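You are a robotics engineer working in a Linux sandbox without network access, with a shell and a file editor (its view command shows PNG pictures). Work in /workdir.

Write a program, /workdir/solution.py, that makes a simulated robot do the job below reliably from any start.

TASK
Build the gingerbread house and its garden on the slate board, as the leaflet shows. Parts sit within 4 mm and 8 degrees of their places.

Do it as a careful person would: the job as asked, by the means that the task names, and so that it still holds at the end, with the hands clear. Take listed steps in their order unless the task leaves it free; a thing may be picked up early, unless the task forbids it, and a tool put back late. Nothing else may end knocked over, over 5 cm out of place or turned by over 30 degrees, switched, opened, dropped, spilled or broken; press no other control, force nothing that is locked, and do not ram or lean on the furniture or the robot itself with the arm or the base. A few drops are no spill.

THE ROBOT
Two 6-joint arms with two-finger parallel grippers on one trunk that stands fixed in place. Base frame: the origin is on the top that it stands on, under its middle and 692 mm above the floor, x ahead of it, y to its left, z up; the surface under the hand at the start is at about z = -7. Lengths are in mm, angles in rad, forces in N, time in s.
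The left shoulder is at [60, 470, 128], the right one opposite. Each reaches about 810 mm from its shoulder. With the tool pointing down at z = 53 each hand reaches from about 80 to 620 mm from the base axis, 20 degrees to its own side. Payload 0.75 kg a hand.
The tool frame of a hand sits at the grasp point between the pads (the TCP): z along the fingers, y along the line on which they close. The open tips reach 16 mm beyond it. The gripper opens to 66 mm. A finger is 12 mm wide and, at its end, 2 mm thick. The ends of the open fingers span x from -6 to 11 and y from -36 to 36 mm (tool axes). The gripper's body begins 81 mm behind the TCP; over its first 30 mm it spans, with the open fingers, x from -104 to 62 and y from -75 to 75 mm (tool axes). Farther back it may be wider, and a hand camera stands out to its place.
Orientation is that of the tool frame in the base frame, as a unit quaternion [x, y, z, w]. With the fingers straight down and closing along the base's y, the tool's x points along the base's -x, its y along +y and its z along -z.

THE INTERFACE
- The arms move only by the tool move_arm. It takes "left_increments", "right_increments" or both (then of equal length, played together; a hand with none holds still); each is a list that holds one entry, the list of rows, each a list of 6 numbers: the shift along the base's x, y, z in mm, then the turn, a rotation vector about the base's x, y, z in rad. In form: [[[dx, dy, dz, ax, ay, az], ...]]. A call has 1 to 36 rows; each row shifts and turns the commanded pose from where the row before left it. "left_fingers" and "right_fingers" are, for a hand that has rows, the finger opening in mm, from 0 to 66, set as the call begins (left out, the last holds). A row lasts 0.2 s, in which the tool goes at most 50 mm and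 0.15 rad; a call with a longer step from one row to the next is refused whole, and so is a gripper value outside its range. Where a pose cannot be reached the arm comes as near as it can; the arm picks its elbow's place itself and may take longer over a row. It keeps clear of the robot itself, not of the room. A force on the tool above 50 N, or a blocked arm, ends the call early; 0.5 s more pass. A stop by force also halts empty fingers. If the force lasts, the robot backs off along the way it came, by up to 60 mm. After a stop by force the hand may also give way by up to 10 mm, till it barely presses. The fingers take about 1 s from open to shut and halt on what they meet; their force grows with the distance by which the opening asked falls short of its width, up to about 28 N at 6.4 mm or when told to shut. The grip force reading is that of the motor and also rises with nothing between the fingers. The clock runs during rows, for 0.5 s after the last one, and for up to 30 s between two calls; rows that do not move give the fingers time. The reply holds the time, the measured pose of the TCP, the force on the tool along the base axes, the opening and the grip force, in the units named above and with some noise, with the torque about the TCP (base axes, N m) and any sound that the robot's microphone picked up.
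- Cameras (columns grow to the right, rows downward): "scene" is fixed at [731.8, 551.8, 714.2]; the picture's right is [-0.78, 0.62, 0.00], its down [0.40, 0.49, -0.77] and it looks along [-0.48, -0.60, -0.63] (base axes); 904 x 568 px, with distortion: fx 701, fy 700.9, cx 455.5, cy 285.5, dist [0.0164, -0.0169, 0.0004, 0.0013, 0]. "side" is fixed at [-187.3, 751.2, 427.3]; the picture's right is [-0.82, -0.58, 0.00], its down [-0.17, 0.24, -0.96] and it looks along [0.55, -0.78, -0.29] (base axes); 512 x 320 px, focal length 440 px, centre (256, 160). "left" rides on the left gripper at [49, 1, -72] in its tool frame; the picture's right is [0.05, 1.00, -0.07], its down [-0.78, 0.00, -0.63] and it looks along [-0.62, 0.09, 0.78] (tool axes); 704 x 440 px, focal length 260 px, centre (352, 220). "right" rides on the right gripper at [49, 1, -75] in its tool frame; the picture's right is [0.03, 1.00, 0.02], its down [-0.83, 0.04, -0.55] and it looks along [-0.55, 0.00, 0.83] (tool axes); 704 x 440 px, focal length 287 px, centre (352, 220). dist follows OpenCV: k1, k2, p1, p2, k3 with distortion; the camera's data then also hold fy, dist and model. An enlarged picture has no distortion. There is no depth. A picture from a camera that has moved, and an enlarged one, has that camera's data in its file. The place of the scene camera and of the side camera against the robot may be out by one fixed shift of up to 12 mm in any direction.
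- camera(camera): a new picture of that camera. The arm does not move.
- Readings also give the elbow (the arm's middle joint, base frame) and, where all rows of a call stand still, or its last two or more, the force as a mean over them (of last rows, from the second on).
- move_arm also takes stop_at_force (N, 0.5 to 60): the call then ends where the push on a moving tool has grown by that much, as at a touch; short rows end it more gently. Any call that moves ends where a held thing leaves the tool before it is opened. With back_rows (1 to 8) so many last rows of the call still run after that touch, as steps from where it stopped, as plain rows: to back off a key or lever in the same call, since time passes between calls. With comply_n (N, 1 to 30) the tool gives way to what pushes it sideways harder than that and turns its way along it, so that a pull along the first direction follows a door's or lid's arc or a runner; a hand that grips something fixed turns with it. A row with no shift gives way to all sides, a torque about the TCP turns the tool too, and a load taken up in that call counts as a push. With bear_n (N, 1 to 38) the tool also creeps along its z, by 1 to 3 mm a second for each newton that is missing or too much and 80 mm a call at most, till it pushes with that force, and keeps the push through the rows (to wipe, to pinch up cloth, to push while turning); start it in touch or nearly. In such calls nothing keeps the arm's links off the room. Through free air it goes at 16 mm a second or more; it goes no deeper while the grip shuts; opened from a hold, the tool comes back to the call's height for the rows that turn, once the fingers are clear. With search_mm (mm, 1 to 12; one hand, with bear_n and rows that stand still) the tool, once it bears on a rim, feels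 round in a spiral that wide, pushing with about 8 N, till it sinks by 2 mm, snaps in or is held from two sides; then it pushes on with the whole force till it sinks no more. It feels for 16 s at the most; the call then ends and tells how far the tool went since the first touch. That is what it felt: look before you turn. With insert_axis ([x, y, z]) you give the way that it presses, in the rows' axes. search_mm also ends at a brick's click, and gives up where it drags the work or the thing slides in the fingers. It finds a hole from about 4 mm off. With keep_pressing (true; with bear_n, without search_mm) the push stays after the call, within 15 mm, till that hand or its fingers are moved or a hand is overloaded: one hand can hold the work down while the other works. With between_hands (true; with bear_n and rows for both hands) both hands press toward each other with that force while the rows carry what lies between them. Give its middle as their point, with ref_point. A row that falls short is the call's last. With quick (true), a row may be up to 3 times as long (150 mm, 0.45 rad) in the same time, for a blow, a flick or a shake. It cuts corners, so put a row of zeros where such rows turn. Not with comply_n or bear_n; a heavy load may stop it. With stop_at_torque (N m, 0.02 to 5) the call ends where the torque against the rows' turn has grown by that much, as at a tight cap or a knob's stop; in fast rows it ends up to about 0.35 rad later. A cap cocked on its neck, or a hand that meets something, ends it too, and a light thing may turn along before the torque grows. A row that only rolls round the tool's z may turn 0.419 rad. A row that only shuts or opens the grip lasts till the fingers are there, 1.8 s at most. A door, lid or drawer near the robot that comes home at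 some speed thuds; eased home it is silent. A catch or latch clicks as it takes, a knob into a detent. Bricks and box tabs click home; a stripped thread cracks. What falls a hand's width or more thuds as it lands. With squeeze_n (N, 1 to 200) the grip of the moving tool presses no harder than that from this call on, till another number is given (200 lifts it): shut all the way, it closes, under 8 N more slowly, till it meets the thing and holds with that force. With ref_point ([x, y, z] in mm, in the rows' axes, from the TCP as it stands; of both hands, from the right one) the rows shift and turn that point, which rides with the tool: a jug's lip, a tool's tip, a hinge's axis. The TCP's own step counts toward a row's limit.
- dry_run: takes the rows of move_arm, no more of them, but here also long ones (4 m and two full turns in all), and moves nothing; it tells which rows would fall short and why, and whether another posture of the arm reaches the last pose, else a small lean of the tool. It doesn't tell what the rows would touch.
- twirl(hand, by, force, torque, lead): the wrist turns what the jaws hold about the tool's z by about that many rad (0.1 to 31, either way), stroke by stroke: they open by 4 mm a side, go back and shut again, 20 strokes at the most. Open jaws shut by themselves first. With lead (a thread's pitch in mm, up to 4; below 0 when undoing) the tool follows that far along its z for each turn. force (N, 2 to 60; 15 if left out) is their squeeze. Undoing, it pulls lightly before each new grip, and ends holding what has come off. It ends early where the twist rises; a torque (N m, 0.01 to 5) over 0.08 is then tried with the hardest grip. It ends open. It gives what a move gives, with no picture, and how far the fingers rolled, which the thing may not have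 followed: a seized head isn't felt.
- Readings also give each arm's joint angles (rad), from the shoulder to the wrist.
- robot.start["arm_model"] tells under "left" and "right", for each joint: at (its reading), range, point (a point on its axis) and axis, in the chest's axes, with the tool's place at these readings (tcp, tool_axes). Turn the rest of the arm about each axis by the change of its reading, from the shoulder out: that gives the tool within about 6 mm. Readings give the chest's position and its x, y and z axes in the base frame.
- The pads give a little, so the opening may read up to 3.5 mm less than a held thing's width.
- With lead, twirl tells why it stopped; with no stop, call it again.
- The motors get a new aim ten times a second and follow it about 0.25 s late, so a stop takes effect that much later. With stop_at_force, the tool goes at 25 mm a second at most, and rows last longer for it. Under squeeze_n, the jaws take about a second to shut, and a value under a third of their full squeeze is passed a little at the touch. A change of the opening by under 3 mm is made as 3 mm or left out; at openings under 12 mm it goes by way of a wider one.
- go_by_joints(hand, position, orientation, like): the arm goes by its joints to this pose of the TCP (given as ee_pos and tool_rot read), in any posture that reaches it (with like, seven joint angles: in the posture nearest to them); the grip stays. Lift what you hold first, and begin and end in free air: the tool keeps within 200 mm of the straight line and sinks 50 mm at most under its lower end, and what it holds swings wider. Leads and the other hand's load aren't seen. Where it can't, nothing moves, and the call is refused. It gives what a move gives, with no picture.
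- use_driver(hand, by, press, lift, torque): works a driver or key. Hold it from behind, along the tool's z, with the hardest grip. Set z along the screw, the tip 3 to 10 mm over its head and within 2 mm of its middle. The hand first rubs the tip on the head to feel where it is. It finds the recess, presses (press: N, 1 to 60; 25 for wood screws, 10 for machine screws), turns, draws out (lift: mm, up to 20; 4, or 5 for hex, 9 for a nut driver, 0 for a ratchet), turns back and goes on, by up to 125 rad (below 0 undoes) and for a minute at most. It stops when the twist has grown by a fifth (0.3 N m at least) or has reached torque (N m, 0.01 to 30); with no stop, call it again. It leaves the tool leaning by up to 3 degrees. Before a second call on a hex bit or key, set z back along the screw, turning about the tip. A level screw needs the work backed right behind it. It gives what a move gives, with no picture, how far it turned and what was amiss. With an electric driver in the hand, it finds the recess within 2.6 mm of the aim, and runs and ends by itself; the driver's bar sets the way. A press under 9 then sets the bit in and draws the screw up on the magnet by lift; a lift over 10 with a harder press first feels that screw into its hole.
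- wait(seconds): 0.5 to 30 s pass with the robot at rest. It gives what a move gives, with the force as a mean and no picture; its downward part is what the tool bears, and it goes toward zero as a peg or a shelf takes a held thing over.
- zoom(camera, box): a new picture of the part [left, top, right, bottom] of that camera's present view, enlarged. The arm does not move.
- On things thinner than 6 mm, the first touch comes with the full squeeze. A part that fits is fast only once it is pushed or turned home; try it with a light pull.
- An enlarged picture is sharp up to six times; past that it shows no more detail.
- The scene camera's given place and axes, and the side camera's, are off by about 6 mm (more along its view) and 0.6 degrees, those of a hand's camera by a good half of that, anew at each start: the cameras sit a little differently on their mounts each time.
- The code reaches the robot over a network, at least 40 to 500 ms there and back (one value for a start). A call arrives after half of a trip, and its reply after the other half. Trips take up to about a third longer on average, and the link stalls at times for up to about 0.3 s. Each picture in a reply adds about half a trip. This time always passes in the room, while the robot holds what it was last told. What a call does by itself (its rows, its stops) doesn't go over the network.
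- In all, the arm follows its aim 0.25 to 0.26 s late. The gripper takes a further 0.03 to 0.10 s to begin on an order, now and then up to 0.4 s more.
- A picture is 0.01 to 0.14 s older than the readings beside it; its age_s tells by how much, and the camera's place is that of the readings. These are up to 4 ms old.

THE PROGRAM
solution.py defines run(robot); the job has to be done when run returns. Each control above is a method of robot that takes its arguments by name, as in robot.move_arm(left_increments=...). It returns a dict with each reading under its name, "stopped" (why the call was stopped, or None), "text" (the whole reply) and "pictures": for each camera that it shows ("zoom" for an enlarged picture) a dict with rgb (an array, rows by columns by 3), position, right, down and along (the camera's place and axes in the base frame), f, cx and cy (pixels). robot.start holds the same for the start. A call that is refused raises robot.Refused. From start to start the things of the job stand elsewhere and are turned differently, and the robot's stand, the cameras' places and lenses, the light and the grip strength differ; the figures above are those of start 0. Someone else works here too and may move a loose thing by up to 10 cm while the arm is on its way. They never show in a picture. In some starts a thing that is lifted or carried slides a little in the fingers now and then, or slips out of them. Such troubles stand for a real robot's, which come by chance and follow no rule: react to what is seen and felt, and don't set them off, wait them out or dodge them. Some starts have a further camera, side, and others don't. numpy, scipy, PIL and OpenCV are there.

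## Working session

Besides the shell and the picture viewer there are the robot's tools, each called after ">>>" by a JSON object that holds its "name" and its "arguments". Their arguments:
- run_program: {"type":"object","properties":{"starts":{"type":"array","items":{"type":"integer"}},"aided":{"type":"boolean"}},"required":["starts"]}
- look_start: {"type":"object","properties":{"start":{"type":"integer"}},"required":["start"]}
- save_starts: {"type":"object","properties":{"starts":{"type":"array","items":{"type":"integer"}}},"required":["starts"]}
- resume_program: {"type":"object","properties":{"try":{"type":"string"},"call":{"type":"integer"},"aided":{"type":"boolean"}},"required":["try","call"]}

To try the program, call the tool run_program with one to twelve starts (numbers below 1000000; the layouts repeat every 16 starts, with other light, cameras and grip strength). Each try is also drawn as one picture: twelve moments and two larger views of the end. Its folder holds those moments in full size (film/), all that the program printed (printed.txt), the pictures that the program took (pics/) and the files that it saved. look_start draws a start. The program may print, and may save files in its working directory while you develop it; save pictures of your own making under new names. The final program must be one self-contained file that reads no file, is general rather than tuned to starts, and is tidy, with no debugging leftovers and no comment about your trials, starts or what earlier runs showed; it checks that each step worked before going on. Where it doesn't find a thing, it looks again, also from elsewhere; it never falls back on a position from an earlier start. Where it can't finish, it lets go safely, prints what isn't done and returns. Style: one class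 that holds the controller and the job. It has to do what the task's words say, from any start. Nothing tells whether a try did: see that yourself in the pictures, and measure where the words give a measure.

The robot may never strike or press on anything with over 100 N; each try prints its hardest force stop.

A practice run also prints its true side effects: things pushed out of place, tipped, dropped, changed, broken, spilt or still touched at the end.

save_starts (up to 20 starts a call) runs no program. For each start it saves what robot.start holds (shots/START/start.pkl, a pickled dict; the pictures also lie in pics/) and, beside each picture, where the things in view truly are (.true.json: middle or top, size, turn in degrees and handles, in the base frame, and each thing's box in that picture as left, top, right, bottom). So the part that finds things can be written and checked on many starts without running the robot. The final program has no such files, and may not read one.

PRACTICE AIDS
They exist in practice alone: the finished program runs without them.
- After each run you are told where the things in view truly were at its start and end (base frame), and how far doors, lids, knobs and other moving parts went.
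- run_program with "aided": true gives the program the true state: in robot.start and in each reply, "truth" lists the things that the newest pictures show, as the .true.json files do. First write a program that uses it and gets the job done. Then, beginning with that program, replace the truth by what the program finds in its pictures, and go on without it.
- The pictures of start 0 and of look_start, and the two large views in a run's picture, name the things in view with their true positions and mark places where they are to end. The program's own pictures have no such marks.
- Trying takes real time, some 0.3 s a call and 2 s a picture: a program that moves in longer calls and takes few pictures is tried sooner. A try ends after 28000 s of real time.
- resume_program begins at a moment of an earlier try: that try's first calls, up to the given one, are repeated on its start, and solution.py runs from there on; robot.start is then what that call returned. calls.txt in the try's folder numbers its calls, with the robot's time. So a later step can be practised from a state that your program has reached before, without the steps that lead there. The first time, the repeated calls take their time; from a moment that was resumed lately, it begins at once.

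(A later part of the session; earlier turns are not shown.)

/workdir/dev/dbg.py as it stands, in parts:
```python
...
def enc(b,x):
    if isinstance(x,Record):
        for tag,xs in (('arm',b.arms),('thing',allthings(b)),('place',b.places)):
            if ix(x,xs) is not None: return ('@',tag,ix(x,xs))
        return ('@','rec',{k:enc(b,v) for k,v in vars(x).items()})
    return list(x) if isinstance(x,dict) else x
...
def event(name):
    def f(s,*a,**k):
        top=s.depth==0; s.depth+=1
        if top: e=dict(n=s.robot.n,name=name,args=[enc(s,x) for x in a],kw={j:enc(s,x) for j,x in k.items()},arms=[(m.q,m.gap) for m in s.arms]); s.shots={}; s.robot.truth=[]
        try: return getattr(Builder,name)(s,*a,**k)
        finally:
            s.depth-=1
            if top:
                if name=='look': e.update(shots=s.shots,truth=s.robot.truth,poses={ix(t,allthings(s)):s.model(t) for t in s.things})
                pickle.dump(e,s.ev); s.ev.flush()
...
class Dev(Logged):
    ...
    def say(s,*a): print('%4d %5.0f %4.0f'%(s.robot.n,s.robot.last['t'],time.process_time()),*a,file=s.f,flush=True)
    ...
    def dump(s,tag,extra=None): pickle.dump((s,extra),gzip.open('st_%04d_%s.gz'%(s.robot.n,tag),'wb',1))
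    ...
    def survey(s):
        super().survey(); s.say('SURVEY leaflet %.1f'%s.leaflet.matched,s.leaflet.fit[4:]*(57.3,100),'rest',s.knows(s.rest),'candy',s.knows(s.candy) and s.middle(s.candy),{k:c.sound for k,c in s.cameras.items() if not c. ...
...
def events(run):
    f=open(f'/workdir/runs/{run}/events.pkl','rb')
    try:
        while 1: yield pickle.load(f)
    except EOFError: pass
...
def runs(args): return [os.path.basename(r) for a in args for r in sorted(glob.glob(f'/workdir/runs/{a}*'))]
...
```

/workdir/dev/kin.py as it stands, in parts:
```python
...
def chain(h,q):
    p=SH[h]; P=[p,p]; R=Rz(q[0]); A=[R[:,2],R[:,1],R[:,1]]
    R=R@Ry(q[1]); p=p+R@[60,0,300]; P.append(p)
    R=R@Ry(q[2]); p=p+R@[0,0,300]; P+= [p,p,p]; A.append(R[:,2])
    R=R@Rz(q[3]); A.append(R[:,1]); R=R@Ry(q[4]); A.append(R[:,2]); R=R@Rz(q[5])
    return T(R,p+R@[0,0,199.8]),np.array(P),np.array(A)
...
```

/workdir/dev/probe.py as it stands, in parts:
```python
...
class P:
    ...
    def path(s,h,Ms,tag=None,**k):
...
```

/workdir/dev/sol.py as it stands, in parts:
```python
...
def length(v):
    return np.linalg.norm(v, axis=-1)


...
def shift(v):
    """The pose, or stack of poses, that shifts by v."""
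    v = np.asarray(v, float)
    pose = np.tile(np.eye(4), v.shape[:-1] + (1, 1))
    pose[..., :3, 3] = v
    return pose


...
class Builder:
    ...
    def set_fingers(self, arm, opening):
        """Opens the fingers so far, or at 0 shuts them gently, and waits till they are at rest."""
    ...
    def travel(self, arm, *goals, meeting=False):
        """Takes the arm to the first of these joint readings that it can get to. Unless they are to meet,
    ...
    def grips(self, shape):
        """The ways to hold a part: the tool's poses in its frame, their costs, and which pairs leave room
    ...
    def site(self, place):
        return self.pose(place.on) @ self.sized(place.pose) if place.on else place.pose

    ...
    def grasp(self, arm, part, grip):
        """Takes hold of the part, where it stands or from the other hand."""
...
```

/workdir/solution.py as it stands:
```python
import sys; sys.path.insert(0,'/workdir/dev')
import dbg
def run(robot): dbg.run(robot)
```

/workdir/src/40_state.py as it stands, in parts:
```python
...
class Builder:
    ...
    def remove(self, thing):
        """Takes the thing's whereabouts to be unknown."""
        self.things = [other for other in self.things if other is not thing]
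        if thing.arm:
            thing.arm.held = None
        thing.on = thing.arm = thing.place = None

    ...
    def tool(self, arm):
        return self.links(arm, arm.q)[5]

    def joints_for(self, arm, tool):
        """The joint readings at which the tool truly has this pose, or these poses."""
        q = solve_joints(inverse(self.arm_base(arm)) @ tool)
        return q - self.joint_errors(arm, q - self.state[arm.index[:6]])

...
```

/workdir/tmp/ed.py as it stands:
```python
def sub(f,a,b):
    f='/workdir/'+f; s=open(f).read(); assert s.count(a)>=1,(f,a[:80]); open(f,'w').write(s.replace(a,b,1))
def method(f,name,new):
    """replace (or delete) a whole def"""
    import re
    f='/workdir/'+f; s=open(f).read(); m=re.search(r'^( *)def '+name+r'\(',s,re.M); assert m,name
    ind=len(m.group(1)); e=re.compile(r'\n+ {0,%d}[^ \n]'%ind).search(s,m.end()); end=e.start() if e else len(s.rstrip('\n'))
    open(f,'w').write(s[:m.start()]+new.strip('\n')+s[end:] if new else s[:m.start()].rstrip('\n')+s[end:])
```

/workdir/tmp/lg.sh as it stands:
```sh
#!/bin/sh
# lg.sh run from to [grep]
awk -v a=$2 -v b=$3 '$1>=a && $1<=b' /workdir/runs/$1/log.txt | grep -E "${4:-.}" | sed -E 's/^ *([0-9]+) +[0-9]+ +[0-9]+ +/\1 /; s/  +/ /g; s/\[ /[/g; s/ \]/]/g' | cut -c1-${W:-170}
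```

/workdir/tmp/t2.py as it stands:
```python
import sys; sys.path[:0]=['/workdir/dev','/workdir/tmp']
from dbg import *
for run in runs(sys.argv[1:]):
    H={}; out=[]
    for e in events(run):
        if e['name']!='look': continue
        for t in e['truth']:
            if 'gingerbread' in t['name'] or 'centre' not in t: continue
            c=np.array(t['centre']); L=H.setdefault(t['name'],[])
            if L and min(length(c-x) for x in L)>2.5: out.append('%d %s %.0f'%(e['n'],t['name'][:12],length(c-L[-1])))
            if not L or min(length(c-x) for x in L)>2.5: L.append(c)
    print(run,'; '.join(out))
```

>>> {"name": "run_program", "arguments": {"starts": [128,133,139,140,141,142,132,136], "aided": true}}

```text
start 128: the program ran to its end; ended at 926 s after 789 calls; force stops 0; side effects: none; picture: runs/021_start128/film.png
truly, at the start (base frame, mm): slate board middle [302.0, -55.0, 2.0], turned -90.0 degrees; gingerbread side wall middle [154.0, 290.0, 45.0], turned 91.0 degrees; gingerbread side wall middle [278.0, 291.0, 45.0], turned -89.0 degrees; gingerbread gable middle [237.0, 291.0, 71.0], turned 91.0 degrees; gingerbread gable middle [361.0, 292.0, 71.0], turned 91.0 degrees; gingerbread lower tree half middle [415.0, -312.0, 47.0], turned 96.0 degrees; gingerbread lower tree half middle [454.0, -309.0, 47.0], turned -84.0 degrees; gingerbread upper tree half middle [339.0, -320.0, 47.0], turned 96.0 degrees; gingerbread upper tree half middle [377.0, -316.0, 47.0], turned -84.0 degrees; gingerbread fence middle [223.0, -331.0, 26.0], turned 96.0 degrees; gingerbread fence middle [262.0, -327.0, 26.0], turned 96.0 degrees; gingerbread toadstool middle [300.0, -324.0, 29.0], turned 96.0 degrees; gingerbread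 roof panel middle [195.0, 290.0, 49.0], turned 91.0 degrees; gingerbread roof panel middle [319.0, 292.0, 49.0], turned -89.0 degrees; candy stick middle [176.0, -188.0, 8.0], turned -159.0 degrees; coconut milk tin middle [478.0, 174.0, 43.0], turned -137.0 degrees
truly, at the end (base frame, mm): slate board middle [302.0, -55.0, 2.0], turned -90.0 degrees; gingerbread side wall middle [341.0, -8.0, 41.0], turned 0.0 degrees; gingerbread side wall middle [340.0, -101.0, 41.0], turned 180.0 degrees; gingerbread gable middle [390.0, -55.0, 68.0], turned -91.0 degrees; gingerbread gable middle [290.0, -55.0, 68.0], turned 90.0 degrees; gingerbread lower tree half middle [253.0, 52.0, 43.0], turned 90.0 degrees; gingerbread lower tree half middle [251.0, -160.0, 43.0], turned 90.0 degrees; gingerbread upper tree half middle [253.0, 52.0, 43.0], turned -180.0 degrees; gingerbread upper tree half middle [251.0, -160.0, 43.0], turned 180.0 degrees; gingerbread fence middle [199.0, 12.0, 22.0], turned -90.0 degrees; gingerbread fence middle [198.0, -120.0, 22.0], turned 90.0 degrees; gingerbread toadstool middle [242.0, -14.0, 25.0], turned 90.0 degrees; gingerbread roof panel middle [338.0, -22.0, 104.0], turned 0.0 degrees; gingerbread roof panel middle [340.0, -88.0, 104.0], turned 0.0 degrees; candy stick middle [341.0, -55.0, 139.0], turned 0.0 degrees; wide biscuit rack middle [257.0, 291.0, 6.0], turned -89.0 degrees
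473 Trouble: the side wall has been moved
789 All parts are in their places.
real 881 cpu 82 open 0

start 133: the program ran to its end; ended at 697 s after 725 calls; force stops 0; side effects: none; picture: runs/021_start133/film.png
truly, at the start (base frame, mm): slate board middle [301.0, -78.0, 4.0], turned -73.0 degrees; gingerbread side wall middle [129.0, 252.0, 48.0], turned 80.0 degrees; gingerbread side wall middle [170.0, 245.0, 48.0], turned 80.0 degrees; gingerbread gable middle [294.0, 223.0, 74.0], turned 80.0 degrees; gingerbread gable middle [335.0, 216.0, 74.0], turned 80.0 degrees; gingerbread lower tree half middle [350.0, -330.0, 50.0], turned 95.0 degrees; gingerbread lower tree half middle [466.0, -319.0, 50.0], turned -85.0 degrees; gingerbread upper tree half middle [428.0, -323.0, 50.0], turned 95.0 degrees; gingerbread upper tree half middle [389.0, -326.0, 50.0], turned -85.0 degrees; gingerbread fence middle [234.0, -340.0, 28.0], turned 95.0 degrees; gingerbread fence middle [273.0, -337.0, 28.0], turned 95.0 degrees; gingerbread toadstool middle [311.0, -316.0, 32.0], turned 95.0 degrees; gingerbread roof panel middle [211.0, 238.0, 52.0], turned 80.0 degrees; gingerbread roof panel middle [252.0, 231.0, 52.0], turned 80.0 degrees; candy stick middle [127.0, -272.0, 1.0], turned -8.0 degrees; rooibos box middle [539.0, -30.0, 50.0], turned 121.0 degrees
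truly, at the end (base frame, mm): slate board middle [301.0, -78.0, 4.0], turned -73.0 degrees; gingerbread side wall middle [323.0, -22.0, 44.0], turned 17.0 degrees; gingerbread side wall middle [352.0, -111.0, 44.0], turned 17.0 degrees; gingerbread gable middle [386.0, -51.0, 71.0], turned 108.0 degrees; gingerbread gable middle [289.0, -81.0, 71.0], turned 107.0 degrees; gingerbread lower tree half middle [221.0, 9.0, 46.0], turned -73.0 degrees; gingerbread lower tree half middle [284.0, -195.0, 46.0], turned -73.0 degrees; gingerbread upper tree half middle [284.0, -195.0, 46.0], turned 17.0 degrees; gingerbread upper tree half middle [220.0, 9.0, 46.0], turned 17.0 degrees; gingerbread fence middle [181.0, -46.0, 24.0], turned 107.0 degrees; gingerbread fence middle [220.0, -172.0, 24.0], turned 107.0 degrees; gingerbread toadstool middle [231.0, -57.0, 28.0], turned -72.0 degrees; gingerbread roof panel middle [327.0, -34.0, 108.0], turned 17.0 degrees; gingerbread roof panel middle [348.0, -98.0, 108.0], turned -163.0 degrees; candy stick middle [337.0, -66.0, 143.0], turned 17.0 degrees; hob cream bottle middle [381.0, -458.0, 110.0], turned 82.0 degrees
725 All parts are in their places.
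real 707 cpu 76 open 0

start 139: the program ran to its end; ended at 830 s after 722 calls; force stops 0; side effects: none; picture: runs/021_start139/film.png
truly, at the start (base frame, mm): slate board middle [279.0, -49.0, 9.0], turned -100.0 degrees; gingerbread side wall middle [185.0, 270.0, 53.0], turned 85.0 degrees; gingerbread side wall middle [227.0, 266.0, 53.0], turned 85.0 degrees; gingerbread gable middle [353.0, 255.0, 80.0], turned 85.0 degrees; gingerbread gable middle [395.0, 251.0, 80.0], turned 85.0 degrees; gingerbread lower tree half middle [386.0, -337.0, 55.0], turned 77.0 degrees; gingerbread lower tree half middle [349.0, -328.0, 55.0], turned 76.0 degrees; gingerbread upper tree half middle [424.0, -347.0, 55.0], turned 76.0 degrees; gingerbread upper tree half middle [311.0, -318.0, 55.0], turned 76.0 degrees; gingerbread fence middle [197.0, -289.0, 33.0], turned 76.0 degrees; gingerbread fence middle [235.0, -299.0, 33.0], turned 76.0 degrees; gingerbread toadstool middle [273.0, -309.0, 36.0], turned 76.0 degrees; gingerbread roof panel middle [269.0, 262.0, 57.0], turned 85.0 degrees; gingerbread roof panel middle [311.0, 259.0, 57.0], turned 85.0 degrees; candy stick middle [395.0, -460.0, 6.0], turned -63.0 degrees; wide biscuit rack middle [290.0, 261.0, 14.0], turned -95.0 degrees
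truly, at the end (base frame, mm): slate board middle [279.0, -49.0, 9.0], turned -100.0 degrees; gingerbread side wall middle [325.0, -9.0, 49.0], turned -10.0 degrees; gingerbread side wall middle [310.0, -101.0, 49.0], turned -10.0 degrees; gingerbread gable middle [367.0, -64.0, 76.0], turned 80.0 degrees; gingerbread gable middle [267.0, -47.0, 76.0], turned 80.0 degrees; gingerbread lower tree half middle [247.0, 66.0, 51.0], turned -100.0 degrees; gingerbread lower tree half middle [212.0, -147.0, 51.0], turned 80.0 degrees; gingerbread upper tree half middle [246.0, 65.0, 51.0], turned 170.0 degrees; gingerbread upper tree half middle [212.0, -147.0, 51.0], turned -10.0 degrees; gingerbread fence middle [164.0, -97.0, 29.0], turned 81.0 degrees; gingerbread fence middle [186.0, 35.0, 29.0], turned -100.0 degrees; gingerbread toadstool middle [227.0, 2.0, 33.0], turned 80.0 degrees; gingerbread roof panel middle [324.0, -22.0, 113.0], turned -10.0 degrees; gingerbread roof panel middle [312.0, -88.0, 113.0], turned 170.0 degrees; candy stick middle [318.0, -55.0, 148.0], turned 170.0 degrees; narrow biscuit rack middle [311.0, -318.0, 14.0], turned -104.0 degrees
722 All parts are in their places.
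real 783 cpu 74 open 0

start 140: the program ran to its end; ended at 762 s after 736 calls; force stops 0; side effects: none; picture: runs/021_start140/film.png
truly, at the start (base frame, mm): slate board middle [204.0, 60.0, 1.0], turned 178.0 degrees; gingerbread side wall middle [373.0, 277.0, 43.0], turned 106.0 degrees; gingerbread side wall middle [412.0, 288.0, 43.0], turned 106.0 degrees; gingerbread gable middle [528.0, 321.0, 69.0], turned 106.0 degrees; gingerbread gable middle [566.0, 331.0, 69.0], turned 106.0 degrees; gingerbread lower tree half middle [219.0, -159.0, 45.0], turned 97.0 degrees; gingerbread lower tree half middle [256.0, -155.0, 45.0], turned 97.0 degrees; gingerbread upper tree half middle [293.0, -150.0, 45.0], turned 97.0 degrees; gingerbread upper tree half middle [330.0, -146.0, 45.0], turned 97.0 degrees; gingerbread fence middle [108.0, -173.0, 24.0], turned 97.0 degrees; gingerbread fence middle [145.0, -168.0, 24.0], turned 97.0 degrees; gingerbread toadstool middle [182.0, -164.0, 28.0], turned 97.0 degrees; gingerbread roof panel middle [450.0, 299.0, 47.0], turned 106.0 degrees; gingerbread roof panel middle [489.0, 310.0, 47.0], turned 106.0 degrees; candy stick middle [201.0, -305.0, -2.0], turned 14.0 degrees; narrow biscuit rack middle [219.0, -159.0, 6.0], turned -83.0 degrees
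truly, at the end (base frame, mm): slate board middle [204.0, 60.0, 1.0], turned 178.0 degrees; gingerbread side wall middle [159.0, 24.0, 39.0], turned 88.0 degrees; gingerbread side wall middle [248.0, 21.0, 39.0], turned 88.0 degrees; gingerbread gable middle [205.0, 71.0, 65.0], turned 178.0 degrees; gingerbread gable middle [202.0, -27.0, 65.0], turned 178.0 degrees; gingerbread lower tree half middle [309.0, 106.0, 41.0], turned 178.0 degrees; gingerbread lower tree half middle [104.0, 112.0, 41.0], turned 178.0 degrees; gingerbread upper tree half middle [103.0, 111.0, 41.0], turned 88.0 degrees; gingerbread upper tree half middle [309.0, 106.0, 41.0], turned 88.0 degrees; gingerbread fence middle [144.0, 163.0, 21.0], turned 178.0 degrees; gingerbread fence middle [272.0, 159.0, 21.0], turned 178.0 degrees; gingerbread toadstool middle [246.0, 116.0, 24.0], turned 178.0 degrees; gingerbread roof panel middle [236.0, 22.0, 100.0], turned 88.0 degrees; gingerbread roof panel middle [172.0, 25.0, 100.0], turned 88.0 degrees; candy stick middle [204.0, 23.0, 134.0], turned -92.0 degrees; stick rest middle [160.0, -270.0, 6.0], turned -69.0 degrees
736 All parts are in their places.
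real 732 cpu 78 open 0

start 141: the simulator could not run this start; take another

start 142: the program ran to its end; ended at 1000 s after 769 calls; force stops 0; side effects: none; picture: runs/021_start142/film.png
truly, at the start (base frame, mm): slate board middle [249.0, 94.0, 2.0], turned -111.0 degrees; gingerbread side wall middle [243.0, 419.0, 47.0], turned 97.0 degrees; gingerbread side wall middle [286.0, 424.0, 47.0], turned 97.0 degrees; gingerbread gable middle [416.0, 441.0, 75.0], turned 97.0 degrees; gingerbread gable middle [373.0, 436.0, 75.0], turned -83.0 degrees; gingerbread lower tree half middle [376.0, -192.0, 49.0], turned 102.0 degrees; gingerbread lower tree half middle [297.0, -209.0, 49.0], turned -78.0 degrees; gingerbread upper tree half middle [336.0, -201.0, 49.0], turned -78.0 degrees; gingerbread upper tree half middle [416.0, -184.0, 49.0], turned 102.0 degrees; gingerbread fence middle [177.0, -235.0, 27.0], turned 102.0 degrees; gingerbread fence middle [217.0, -227.0, 27.0], turned 102.0 degrees; gingerbread toadstool middle [257.0, -218.0, 30.0], turned 102.0 degrees; gingerbread roof panel middle [330.0, 430.0, 51.0], turned -83.0 degrees; gingerbread roof panel middle [460.0, 447.0, 51.0], turned -83.0 degrees; candy stick middle [319.0, -379.0, -2.0], turned 6.0 degrees; coconut milk tin middle [479.0, 269.0, 50.0], turned -20.0 degrees
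truly, at the end (base frame, mm): slate board middle [249.0, 94.0, 2.0], turned -111.0 degrees; gingerbread side wall middle [270.0, 34.0, 43.0], turned -21.0 degrees; gingerbread side wall middle [305.0, 125.0, 43.0], turned -21.0 degrees; gingerbread gable middle [337.0, 60.0, 71.0], turned -111.0 degrees; gingerbread gable middle [238.0, 98.0, 71.0], turned -111.0 degrees; gingerbread lower tree half middle [160.0, 8.0, 45.0], turned 69.0 degrees; gingerbread lower tree half middle [240.0, 217.0, 45.0], turned -111.0 degrees; gingerbread upper tree half middle [160.0, 8.0, 45.0], turned -21.0 degrees; gingerbread upper tree half middle [240.0, 216.0, 45.0], turned 159.0 degrees; gingerbread fence middle [171.0, 198.0, 23.0], turned -111.0 degrees; gingerbread fence middle [122.0, 69.0, 23.0], turned -111.0 degrees; gingerbread toadstool middle [206.0, 157.0, 26.0], turned 69.0 degrees; gingerbread roof panel middle [276.0, 46.0, 110.0], turned -21.0 degrees; gingerbread roof panel middle [300.0, 112.0, 110.0], turned 159.0 degrees; candy stick middle [286.0, 80.0, 147.0], turned -21.0 degrees; stick rest middle [364.0, -321.0, 4.0], turned -89.0 degrees
769 All parts are in their places.
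real 900 cpu 86 open 0

start 132: the program ran to its end; ended at 765 s after 759 calls; force stops 0; side effects: none; picture: runs/021_start132/film.png
truly, at the start (base frame, mm): slate board middle [245.0, 96.0, 1.0], turned 98.0 degrees; gingerbread side wall middle [345.0, 401.0, 47.0], turned -73.0 degrees; gingerbread side wall middle [260.0, 376.0, 47.0], turned 107.0 degrees; gingerbread gable middle [387.0, 414.0, 75.0], turned 107.0 degrees; gingerbread gable middle [430.0, 426.0, 75.0], turned 107.0 degrees; gingerbread lower tree half middle [399.0, -222.0, 49.0], turned 89.0 degrees; gingerbread lower tree half middle [358.0, -221.0, 49.0], turned 89.0 degrees; gingerbread upper tree half middle [316.0, -220.0, 49.0], turned 89.0 degrees; gingerbread upper tree half middle [440.0, -222.0, 49.0], turned 89.0 degrees; gingerbread fence middle [193.0, -218.0, 26.0], turned 89.0 degrees; gingerbread fence middle [234.0, -219.0, 26.0], turned 89.0 degrees; gingerbread toadstool middle [275.0, -219.0, 30.0], turned 89.0 degrees; gingerbread roof panel middle [302.0, 388.0, 51.0], turned 107.0 degrees; gingerbread roof panel middle [217.0, 363.0, 51.0], turned -73.0 degrees; candy stick middle [216.0, -344.0, -3.0], turned -31.0 degrees; narrow biscuit rack middle [316.0, -220.0, 5.0], turned -91.0 degrees
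truly, at the end (base frame, mm): slate board middle [245.0, 96.0, 1.0], turned 98.0 degrees; gingerbread side wall middle [211.0, 41.0, 43.0], turned -172.0 degrees; gingerbread side wall middle [197.0, 140.0, 43.0], turned -172.0 degrees; gingerbread gable middle [151.0, 83.0, 71.0], turned -83.0 degrees; gingerbread gable middle [258.0, 98.0, 71.0], turned -82.0 degrees; gingerbread lower tree half middle [283.0, 216.0, 45.0], turned 98.0 degrees; gingerbread lower tree half middle [314.0, -9.0, 45.0], turned 98.0 degrees; gingerbread upper tree half middle [283.0, 216.0, 45.0], turned -172.0 degrees; gingerbread upper tree half middle [313.0, -10.0, 45.0], turned 8.0 degrees; gingerbread fence middle [346.0, 180.0, 22.0], turned 98.0 degrees; gingerbread fence middle [365.0, 42.0, 22.0], turned -82.0 degrees; gingerbread toadstool middle [315.0, 62.0, 26.0], turned 98.0 degrees; gingerbread roof panel middle [209.0, 55.0, 110.0], turned -172.0 degrees; gingerbread roof panel middle [200.0, 125.0, 110.0], turned -172.0 degrees; candy stick middle [205.0, 90.0, 148.0], turned 8.0 degrees; wide biscuit rack middle [323.0, 395.0, 5.0], turned -73.0 degrees
759 All parts are in their places.
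real 739 cpu 75 open 0

start 136: the program ran to its end; ended at 809 s after 776 calls; force stops 0; side effects: none; picture: runs/021_start136/film.png
truly, at the start (base frame, mm): slate board middle [431.0, 82.0, 1.0], turned -94.0 degrees; gingerbread side wall middle [370.0, 395.0, 47.0], turned -112.0 degrees; gingerbread side wall middle [329.0, 411.0, 47.0], turned -112.0 degrees; gingerbread gable middle [411.0, 379.0, 75.0], turned 68.0 degrees; gingerbread gable middle [452.0, 363.0, 75.0], turned 68.0 degrees; gingerbread lower tree half middle [453.0, -176.0, 49.0], turned -89.0 degrees; gingerbread lower tree half middle [412.0, -177.0, 49.0], turned 91.0 degrees; gingerbread upper tree half middle [371.0, -178.0, 49.0], turned -89.0 degrees; gingerbread upper tree half middle [494.0, -175.0, 49.0], turned 92.0 degrees; gingerbread fence middle [249.0, -181.0, 27.0], turned 91.0 degrees; gingerbread fence middle [290.0, -180.0, 27.0], turned 91.0 degrees; gingerbread toadstool middle [330.0, -179.0, 30.0], turned 91.0 degrees; gingerbread roof panel middle [288.0, 428.0, 51.0], turned -112.0 degrees; gingerbread roof panel middle [247.0, 444.0, 51.0], turned -112.0 degrees; candy stick middle [153.0, -81.0, -2.0], turned 71.0 degrees; wide biscuit rack middle [350.0, 403.0, 6.0], turned -112.0 degrees
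truly, at the end (base frame, mm): slate board middle [431.0, 82.0, 1.0], turned -94.0 degrees; gingerbread side wall middle [470.0, 30.0, 43.0], turned -4.0 degrees; gingerbread side wall middle [475.0, 128.0, 43.0], turned -4.0 degrees; gingerbread gable middle [419.0, 83.0, 71.0], turned 87.0 degrees; gingerbread gable middle [525.0, 76.0, 71.0], turned 87.0 degrees; gingerbread lower tree half middle [386.0, 198.0, 45.0], turned -93.0 degrees; gingerbread lower tree half middle [372.0, -26.0, 45.0], turned 86.0 degrees; gingerbread upper tree half middle [372.0, -26.0, 45.0], turned 177.0 degrees; gingerbread upper tree half middle [386.0, 198.0, 45.0], turned -4.0 degrees; gingerbread fence middle [317.0, 20.0, 22.0], turned 86.0 degrees; gingerbread fence middle [326.0, 159.0, 22.0], turned 86.0 degrees; gingerbread toadstool middle [371.0, 129.0, 26.0], turned 86.0 degrees; gingerbread roof panel middle [471.0, 45.0, 110.0], turned -4.0 degrees; gingerbread roof panel middle [475.0, 114.0, 110.0], turned -4.0 degrees; candy stick middle [472.0, 80.0, 147.0], turned 176.0 degrees; stick rest middle [341.0, -349.0, 3.0], turned -82.0 degrees
776 All parts are in their places.
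real 786 cpu 77 open 0
```

```bash
cd /workdir; du -sh runs/021_start128 runs/021_start128/{pics,film}; ls runs/021_start128 | grep -vE '^(v0|st_)'; du -s runs/* | sort -n | tail -3; for r in runs/021*; do echo "$r $(tmp/lg.sh $(basename $r) 0 9999 'TOLD T|INSP|JUMP|HALT|SOUND' 2>/dev/null| tr '\n' ';')"; done; tmp/lg.sh 021_start128 466 476
```

```text
1.7G	runs/021_start128
calls.txt
events.pkl
film
film.png
log.txt
moves.pkl
pics
printed.txt
rooms38.npy
solution.py
2591964	runs/020_start130
3427048	runs/020_start128
3619988	runs/020_start133
runs/021_start128 433 JUMP side wall * [0.3 -0.3 -19.9 0.4 -0.1 0.3];473 TOLD Trouble: the side wall has been moved;
runs/021_start132 
runs/021_start133 
runs/021_start136 
runs/021_start139 544 JUMP gable * [3.4 0.3 -19.4 -0.4 -0.6 0.3];645 JUMP roof panel * [-4.1 -0.9 -14.5 -0. 0.8 -0.3];
runs/021_start140 
runs/021_start142 
467 fuse sc89 ri90 le78 si80 | bo:447/0.98/0.1 to:238/0.67/0.1 lo:91/0.79/0.1 up:224/0.92/0.1 si:689/0.82/0.7
467 DONE side wall [-0.1 -0.8 0.3 -0.1 0. -0.1] misfit 0.20
467 PLAN side wall -> side 1.7 room 0 l63,66/40f end 0 0
468 travel left 18 gap 14.3 q [-0.17 0.44 1.36 -0.32 2.09 1.6]
469 set_fingers left 1 gap 66.0
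470 fuse le74 | wi:142/0.51/0.8 ro:133/0.77/0.9 si:131/0.85/0.9 ga:134/0.88/0.8
471 set_fingers left 1 gap 18.4
472 travel left 9 gap 18.4 q [0.21 -0.27 2.44 -0.8 1.26 2.05]
473 fuse le47 | wi:85/0.48/0.1 ro:50/0.50/0.2 si:152/0.34/0.1 ga:60/0.45/0.2
473 TOLD Trouble: the side wall has been moved
473 PLAN side wall -> side 1.8 room 0 r-63,66/-60 end 0 0
474 travel right 16 gap 65.5 q [1.26 0.85 0.61 0.12 1.01 1.43]
475 fuse ri79 | wi:63/0.54/0.4 ro:169/0.99/0.3 si:160/0.91/0.5 ga:155/0.57/0.5
476 set_fingers right 1 gap 17.9
```

```bash
cd /workdir && cat > tmp/t8.py <<'E'
import sys; sys.path[:0]=['/workdir/dev','/workdir/tmp']
from dbg import *
for run in runs(sys.argv[1:]):
    last=None; out=[]
    for e in events(run):
        for t in e.get('truth',()):
            if t['name']=='candy stick' and (last is None or length(np.array(t['centre'])-last)>1.5) and t['centre'][2]<50: last=np.array(t['centre']); out.append((e['n'],t['centre'],t['yaw']))
    print(run,out[:5])
E
python3 tmp/t8.py 020_start133 021; python3 tmp/t2.py 021 | sed 's/[0-9]* candy stick [0-9]*;*//g'; rm -rf runs/01[1-7]_*/pics runs/01[1-7]_*/v0*.jpg runs/f_*; du -sh runs/021_start128/* | sort -h | tail -3; ls runs/021_start128/pics | wc -l;  ls runs/021_start128/pics | sed -n 40,52p
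```

```text
020_start133 [(41, [127.0, -272.0, 1.0], -8.0), (82, [132.0, -184.0, 1.0], -46.0)]
021_start128 [(39, [176.0, -188.0, 8.0], -159.0), (55, [131.0, -56.0, 26.0], 92.0), (62, [129.0, -54.0, 6.0], 91.0), (71, [130.0, -55.0, -1.0], 91.0), (78, [133.0, -55.0, -1.0], 91.0)]
021_start132 [(43, [216.0, -344.0, -3.0], -31.0)]
021_start133 [(43, [127.0, -272.0, 1.0], -8.0)]
021_start136 [(39, [153.0, -81.0, -2.0], 71.0)]
021_start139 [(43, [395.0, -460.0, 6.0], -63.0)]
021_start140 [(43, [201.0, -305.0, -2.0], 14.0)]
021_start142 [(43, [319.0, -379.0, -2.0], 6.0)]
021_start128     294 narrow biscu 3;    
021_start132     
021_start133    
021_start136    
021_start139    
021_start140    
021_start142 269 narrow biscu 3;     
12M	runs/021_start128/rooms38.npy
144M	runs/021_start128/pics
1.4G	runs/021_start128/events.pkl
698
028_zoom.png
030_zoom.json
030_zoom.png
031_zoom.json
031_zoom.png
032_zoom.json
032_zoom.png
033_zoom.json
033_zoom.png
035_zoom.json
035_zoom.png
038_zoom.json
038_zoom.png
```

```bash
cd /workdir && PYTHONPATH=tmp python3 - <<'E'
from ed import *
sub('dev/dbg.py',"args=[enc(s,x) for x in a]","args=[enc(s,x) for x in a if not isinstance(x,list)]")
import sys; sys.path[:0]=['/workdir/dev']
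from dbg import *
for run in runs(['02']):
    try: E=[dict(e,args=[x for x in e['args'] if not isinstance(x,list) or (x and isinstance(x[0],str))]) for e in events(run)]
    except FileNotFoundError: continue
    with open(f'runs/{run}/events.pkl','wb') as f:
        for e in E: pickle.dump(e,f)
sub('dev/dbg.py',"if not isinstance(x,list)]","if not isinstance(x,list) or name=='look']")
for run in ('021_start128','021_start142','020_start137'):
    last=None; out=[]
    for e in events(run):
        for t in e.get('truth',()):
            if t['name'].startswith('narrow') and (t['centre'],t['yaw'])!=last: last=t['centre'],t['yaw']; out.append('%d:%d,%d,%d'%(e['n'],*t['centre'][:2],t['yaw']))
    print(run,*out)
E
du -sh runs; tmp/lg.sh 021_start142 0 330 'PLAN'; W=110 tmp/lg.sh 021_start142 217 230
```

```text
31G	runs
42 PLAN toadstool -> toads 0.7 room 0 r-11,35/-30 end 0 0
81 PLAN fence -> fence 0.9 room 0 r11,27/0f end 0 0
128 PLAN fence -> fence 1.7 room 0 r11,27/30f end 0 0
173 PLAN lower tree half -> lower 0.3 room 0 r-10,66/-10 end 0 0
215 PLAN lower tree half -> lower 0.8 room 0 r-9,66/-40 end 0 0
267 PLAN upper tree half -> upper 1.4 room 0 r-14,43/-20f end 0 0
328 PLAN upper tree half -> upper 2.9 room 0 l14,43/50 end 0 0
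217 set_fingers right 1 gap 65.5
218 fuse ri86 | na:114/0.81/0.9 up:67/0.88/0.9 lo:112/0.92/0.9
219 set_fingers right 1 gap 18.5
220 travel right 24 gap 18.5 q [0.32 -0.07 2.21 0.85 1.1 -1.91]
221 fuse ri92 | na:182/0.93/0.5 up:74/0.92/0.4 lo:91/0.92/0.5
222 grasp r [0.5 5.3 -6.7] left [-1.5 -0.4 0.7 -0.3 0.1 0.3] P 0.3
223 grasp r [-5.1 14.6 -17.7] left [-0.2 0.4 0.5 -0.1 0.1 -0.] P 0.4
224 settle r [-1.3 5.4 -5.7] left [-0.1 -0.3 0.6 -0.1 0.1 0.1] P -0.1
225 set_fingers right 1 gap 6.3
226 set_fingers right 1 gap 6.3
227 grasp r [0. 0. 6.] left [1.5 0.4 1.1 0.1 -0.3 -0.3] P -8.7
228 grasp r [1.5 0.4 31.3] left [1.3 0.7 0.6 0.1 -0. -0.5] P -8.4
229 make_way left 11 gap 66.1 q [-0.89 0.29 1.04 0.02 1.23 1.23]
230 travel right 22 gap 6.3 q [1.32 0.91 0.67 -0.07 0.89 0.13]Traceback (most recent call last):
  File "<stdin>", line 4, in <module>
  File "/workdir/dev/dbg.py", line 3, in <module>
    from off import *
  File "/workdir/dev/off.py", line 4, in <module>
    from sol import *
  File "/workdir/dev/sol.py", line 13, in <module>
    import cv2
ModuleNotFoundError: No module named 'cv2'
```

```bash
cd /workdir; grep -n "args=\[enc" dev/dbg.py | cut -c1-150; cat > tmp/e3.py <<'E'
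import sys; sys.path[:0]=['/workdir/dev','/workdir/tmp']
from ed import *
from dbg import *
for run in runs(['02']):
    try: E=[dict(e,args=[x for x in e['args'] if not isinstance(x,list) or (x and isinstance(x[0],str))]) for e in events(run)]
    except FileNotFoundError: continue
    with open(f'runs/{run}/events.pkl','wb') as f:
        for e in E: pickle.dump(e,f)
sub('dev/dbg.py',"if not isinstance(x,list)]","if not isinstance(x,list) or name=='look']")
for run in ('021_start128','021_start142','020_start137'):
    last=None; out=[]
    for e in events(run):
        for t in e.get('truth',()):
            if t['name'].startswith('narrow') and (t['centre'],t['yaw'])!=last: last=t['centre'],t['yaw']; out.append('%d:%d,%d,%d'%(e['n'],*t['centre'][:2],t['yaw']))
    print(run,*out)
E
python3 tmp/e3.py; du -sh runs
```

```text
31:        if top: e=dict(n=s.robot.n,name=name,args=[enc(s,x) for x in a if not isinstance(x,list)],kw={j:enc(s,x) for j,x in k.items()},arms=[(m.q,m
021_start128 84:339,-320,-84 140:338,-320,-84 209:337,-320,-84 294:336,-320,-84 307:335,-321,-84
021_start142 43:297,-209,-78 83:296,-210,-78 97:295,-210,-78 269:294,-210,-78 284:293,-211,-78
020_start137 44:470,-316,-84 133:468,-317,-84 322:467,-317,-84 337:466,-317,-84
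6.8G	runs
```

```bash
cd /workdir && cat > dev/probe_drop.py <<'E'
import sys; sys.path.insert(0,'/workdir/dev')
from dbg import *
import dbg
def build(s):
    s.survey()
    for k,kind in enumerate(('toadstool','fence','lower tree half','side wall','gable')):
        part=[p for p in s.parts if p.kind==kind][0]; place=[p for p in s.places if p.kind==kind][0]
        plan=s.plan(place,part); arm,g=plan.chain[0]; s.say('PLAN',kind); s.grasp(arm,part,s.grips(part.shape).poses[g])
        a=s.tool(arm); d=(s.site(place)[:3,3]-a[:3,3])*(1,1,0)*(.75,.55,.3,.5,.9)[k]
        s.travel(arm,s.joints_for(arm,shift(d+50*Z)@a)); s.set_fingers(arm,18); s.remove(part)
    s.survey(); s.say('PLAN end'); s.dump('plan'); raise KeyError('done')
def run(robot):
    Dev.build=build; dbg.run(robot)
E
cp dev/probe_drop.py solution.py
```

```text
(no output)
```

>>> {"name": "run_program", "arguments": {"starts": [133,136,142], "aided": true}}

```text
start 133: the program ran to its end; ended at 194 s after 147 calls; force stops 0; side effects: ginger fence was dropped, not set down; picture: runs/022_start133/film.png
truly, at the start (base frame, mm): slate board middle [301.0, -78.0, 4.0], turned -73.0 degrees; gingerbread side wall middle [129.0, 252.0, 48.0], turned 80.0 degrees; gingerbread side wall middle [170.0, 245.0, 48.0], turned 80.0 degrees; gingerbread gable middle [294.0, 223.0, 74.0], turned 80.0 degrees; gingerbread gable middle [335.0, 216.0, 74.0], turned 80.0 degrees; gingerbread lower tree half middle [350.0, -330.0, 50.0], turned 95.0 degrees; gingerbread lower tree half middle [466.0, -319.0, 50.0], turned -85.0 degrees; gingerbread upper tree half middle [428.0, -323.0, 50.0], turned 95.0 degrees; gingerbread upper tree half middle [389.0, -326.0, 50.0], turned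 -85.0 degrees; gingerbread fence middle [234.0, -340.0, 28.0], turned 95.0 degrees; gingerbread fence middle [273.0, -337.0, 28.0], turned 95.0 degrees; gingerbread toadstool middle [311.0, -316.0, 32.0], turned 95.0 degrees; gingerbread roof panel middle [211.0, 238.0, 52.0], turned 80.0 degrees; gingerbread roof panel middle [252.0, 231.0, 52.0], turned 80.0 degrees; candy stick middle [127.0, -272.0, 1.0], turned -8.0 degrees; rooibos box middle [539.0, -30.0, 50.0], turned 121.0 degrees
truly, at the end (base frame, mm): slate board middle [301.0, -78.0, 4.0], turned -73.0 degrees; gingerbread side wall middle [129.0, 252.0, 48.0], turned 80.0 degrees; gingerbread side wall middle [263.0, 104.0, 51.0], turned 82.0 degrees; gingerbread gable middle [301.0, 222.0, 74.0], turned 80.0 degrees; gingerbread gable middle [247.0, -21.0, 17.0], turned 70.0 degrees; gingerbread lower tree half middle [352.0, -330.0, 50.0], turned 95.0 degrees; gingerbread lower tree half middle [402.0, -263.0, 34.0], turned -85.0 degrees; gingerbread upper tree half middle [429.0, -323.0, 50.0], turned 95.0 degrees; gingerbread upper tree half middle [390.0, -326.0, 50.0], turned -85.0 degrees; gingerbread fence middle [236.0, -340.0, 28.0], turned 95.0 degrees; gingerbread fence middle [226.0, -179.0, 29.0], turned 98.0 degrees; gingerbread toadstool middle [204.0, -5.0, 8.0], turned 144.0 degrees; gingerbread roof panel middle [211.0, 238.0, 52.0], turned 80.0 degrees; gingerbread roof panel middle [252.0, 231.0, 52.0], turned 80.0 degrees; candy stick middle [127.0, -272.0, 1.0], turned -8.0 degrees; hob cream bottle middle [381.0, -458.0, 110.0], turned 82.0 degrees
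KeyError('done')
real 183 cpu 33 open 14

start 136: the program ran to its end; ended at 205 s after 143 calls; force stops 0; side effects: ginger fence was dropped, not set down; picture: runs/022_start136/film.png
truly, at the start (base frame, mm): slate board middle [431.0, 82.0, 1.0], turned -94.0 degrees; gingerbread side wall middle [370.0, 395.0, 47.0], turned -112.0 degrees; gingerbread side wall middle [329.0, 411.0, 47.0], turned -112.0 degrees; gingerbread gable middle [411.0, 379.0, 75.0], turned 68.0 degrees; gingerbread gable middle [452.0, 363.0, 75.0], turned 68.0 degrees; gingerbread lower tree half middle [453.0, -176.0, 49.0], turned -89.0 degrees; gingerbread lower tree half middle [412.0, -177.0, 49.0], turned 91.0 degrees; gingerbread upper tree half middle [371.0, -178.0, 49.0], turned -89.0 degrees; gingerbread upper tree half middle [494.0, -175.0, 49.0], turned 92.0 degrees; gingerbread fence middle [249.0, -181.0, 27.0], turned 91.0 degrees; gingerbread fence middle [290.0, -180.0, 27.0], turned 91.0 degrees; gingerbread toadstool middle [330.0, -179.0, 30.0], turned 91.0 degrees; gingerbread roof panel middle [288.0, 428.0, 51.0], turned -112.0 degrees; gingerbread roof panel middle [247.0, 444.0, 51.0], turned -112.0 degrees; candy stick middle [153.0, -81.0, -2.0], turned 71.0 degrees; wide biscuit rack middle [350.0, 403.0, 6.0], turned -112.0 degrees
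truly, at the end (base frame, mm): slate board middle [431.0, 82.0, 1.0], turned -94.0 degrees; gingerbread side wall middle [463.0, 231.0, 6.0], turned -114.0 degrees; gingerbread side wall middle [329.0, 411.0, 47.0], turned -112.0 degrees; gingerbread gable middle [411.0, 379.0, 75.0], turned 68.0 degrees; gingerbread gable middle [420.0, 106.0, 75.0], turned 69.0 degrees; gingerbread lower tree half middle [431.0, -113.0, 33.0], turned -88.0 degrees; gingerbread lower tree half middle [411.0, -177.0, 49.0], turned 91.0 degrees; gingerbread upper tree half middle [370.0, -178.0, 49.0], turned -89.0 degrees; gingerbread upper tree half middle [493.0, -176.0, 49.0], turned 92.0 degrees; gingerbread fence middle [247.0, -181.0, 27.0], turned 91.0 degrees; gingerbread fence middle [312.0, 16.0, 32.0], turned 93.0 degrees; gingerbread toadstool middle [336.0, 35.0, 11.0], turned 178.0 degrees; gingerbread roof panel middle [288.0, 428.0, 51.0], turned -112.0 degrees; gingerbread roof panel middle [247.0, 444.0, 51.0], turned -112.0 degrees; candy stick middle [153.0, -81.0, -2.0], turned 71.0 degrees; wide biscuit rack middle [349.0, 403.0, 6.0], turned -112.0 degrees
KeyError('done')
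real 191 cpu 35 open 14

start 142: the program ran to its end; ended at 253 s after 153 calls; force stops 0; side effects: ginger toadstool was dropped, not set down; picture: runs/022_start142/film.png
truly, at the start (base frame, mm): slate board middle [249.0, 94.0, 2.0], turned -111.0 degrees; gingerbread side wall middle [243.0, 419.0, 47.0], turned 97.0 degrees; gingerbread side wall middle [286.0, 424.0, 47.0], turned 97.0 degrees; gingerbread gable middle [416.0, 441.0, 75.0], turned 97.0 degrees; gingerbread gable middle [373.0, 436.0, 75.0], turned -83.0 degrees; gingerbread lower tree half middle [376.0, -192.0, 49.0], turned 102.0 degrees; gingerbread lower tree half middle [297.0, -209.0, 49.0], turned -78.0 degrees; gingerbread upper tree half middle [336.0, -201.0, 49.0], turned -78.0 degrees; gingerbread upper tree half middle [416.0, -184.0, 49.0], turned 102.0 degrees; gingerbread fence middle [177.0, -235.0, 27.0], turned 102.0 degrees; gingerbread fence middle [217.0, -227.0, 27.0], turned 102.0 degrees; gingerbread toadstool middle [257.0, -218.0, 30.0], turned 102.0 degrees; gingerbread roof panel middle [330.0, 430.0, 51.0], turned -83.0 degrees; gingerbread roof panel middle [460.0, 447.0, 51.0], turned -83.0 degrees; candy stick middle [319.0, -379.0, -2.0], turned 6.0 degrees; coconut milk tin middle [479.0, 269.0, 50.0], turned -20.0 degrees
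truly, at the end (base frame, mm): slate board middle [249.0, 94.0, 2.0], turned -111.0 degrees; gingerbread side wall middle [243.0, 419.0, 47.0], turned 97.0 degrees; gingerbread side wall middle [343.0, 267.0, 3.0], turned 97.0 degrees; gingerbread gable middle [259.0, 137.0, 71.0], turned 92.0 degrees; gingerbread gable middle [373.0, 436.0, 75.0], turned -83.0 degrees; gingerbread lower tree half middle [374.0, -131.0, 19.0], turned 6.0 degrees; gingerbread lower tree half middle [296.0, -210.0, 49.0], turned -78.0 degrees; gingerbread upper tree half middle [336.0, -201.0, 49.0], turned -78.0 degrees; gingerbread upper tree half middle [415.0, -184.0, 49.0], turned 102.0 degrees; gingerbread fence middle [177.0, -235.0, 27.0], turned 102.0 degrees; gingerbread fence middle [192.0, 15.0, 23.0], turned 102.0 degrees; gingerbread toadstool middle [233.0, 61.0, 6.0], turned 178.0 degrees; gingerbread roof panel middle [330.0, 430.0, 51.0], turned -83.0 degrees; gingerbread roof panel middle [460.0, 447.0, 51.0], turned -83.0 degrees; candy stick middle [319.0, -379.0, -2.0], turned 6.0 degrees; coconut milk tin middle [479.0, 269.0, 50.0], turned -20.0 degrees
KeyError('done')
real 221 cpu 39 open 14
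```

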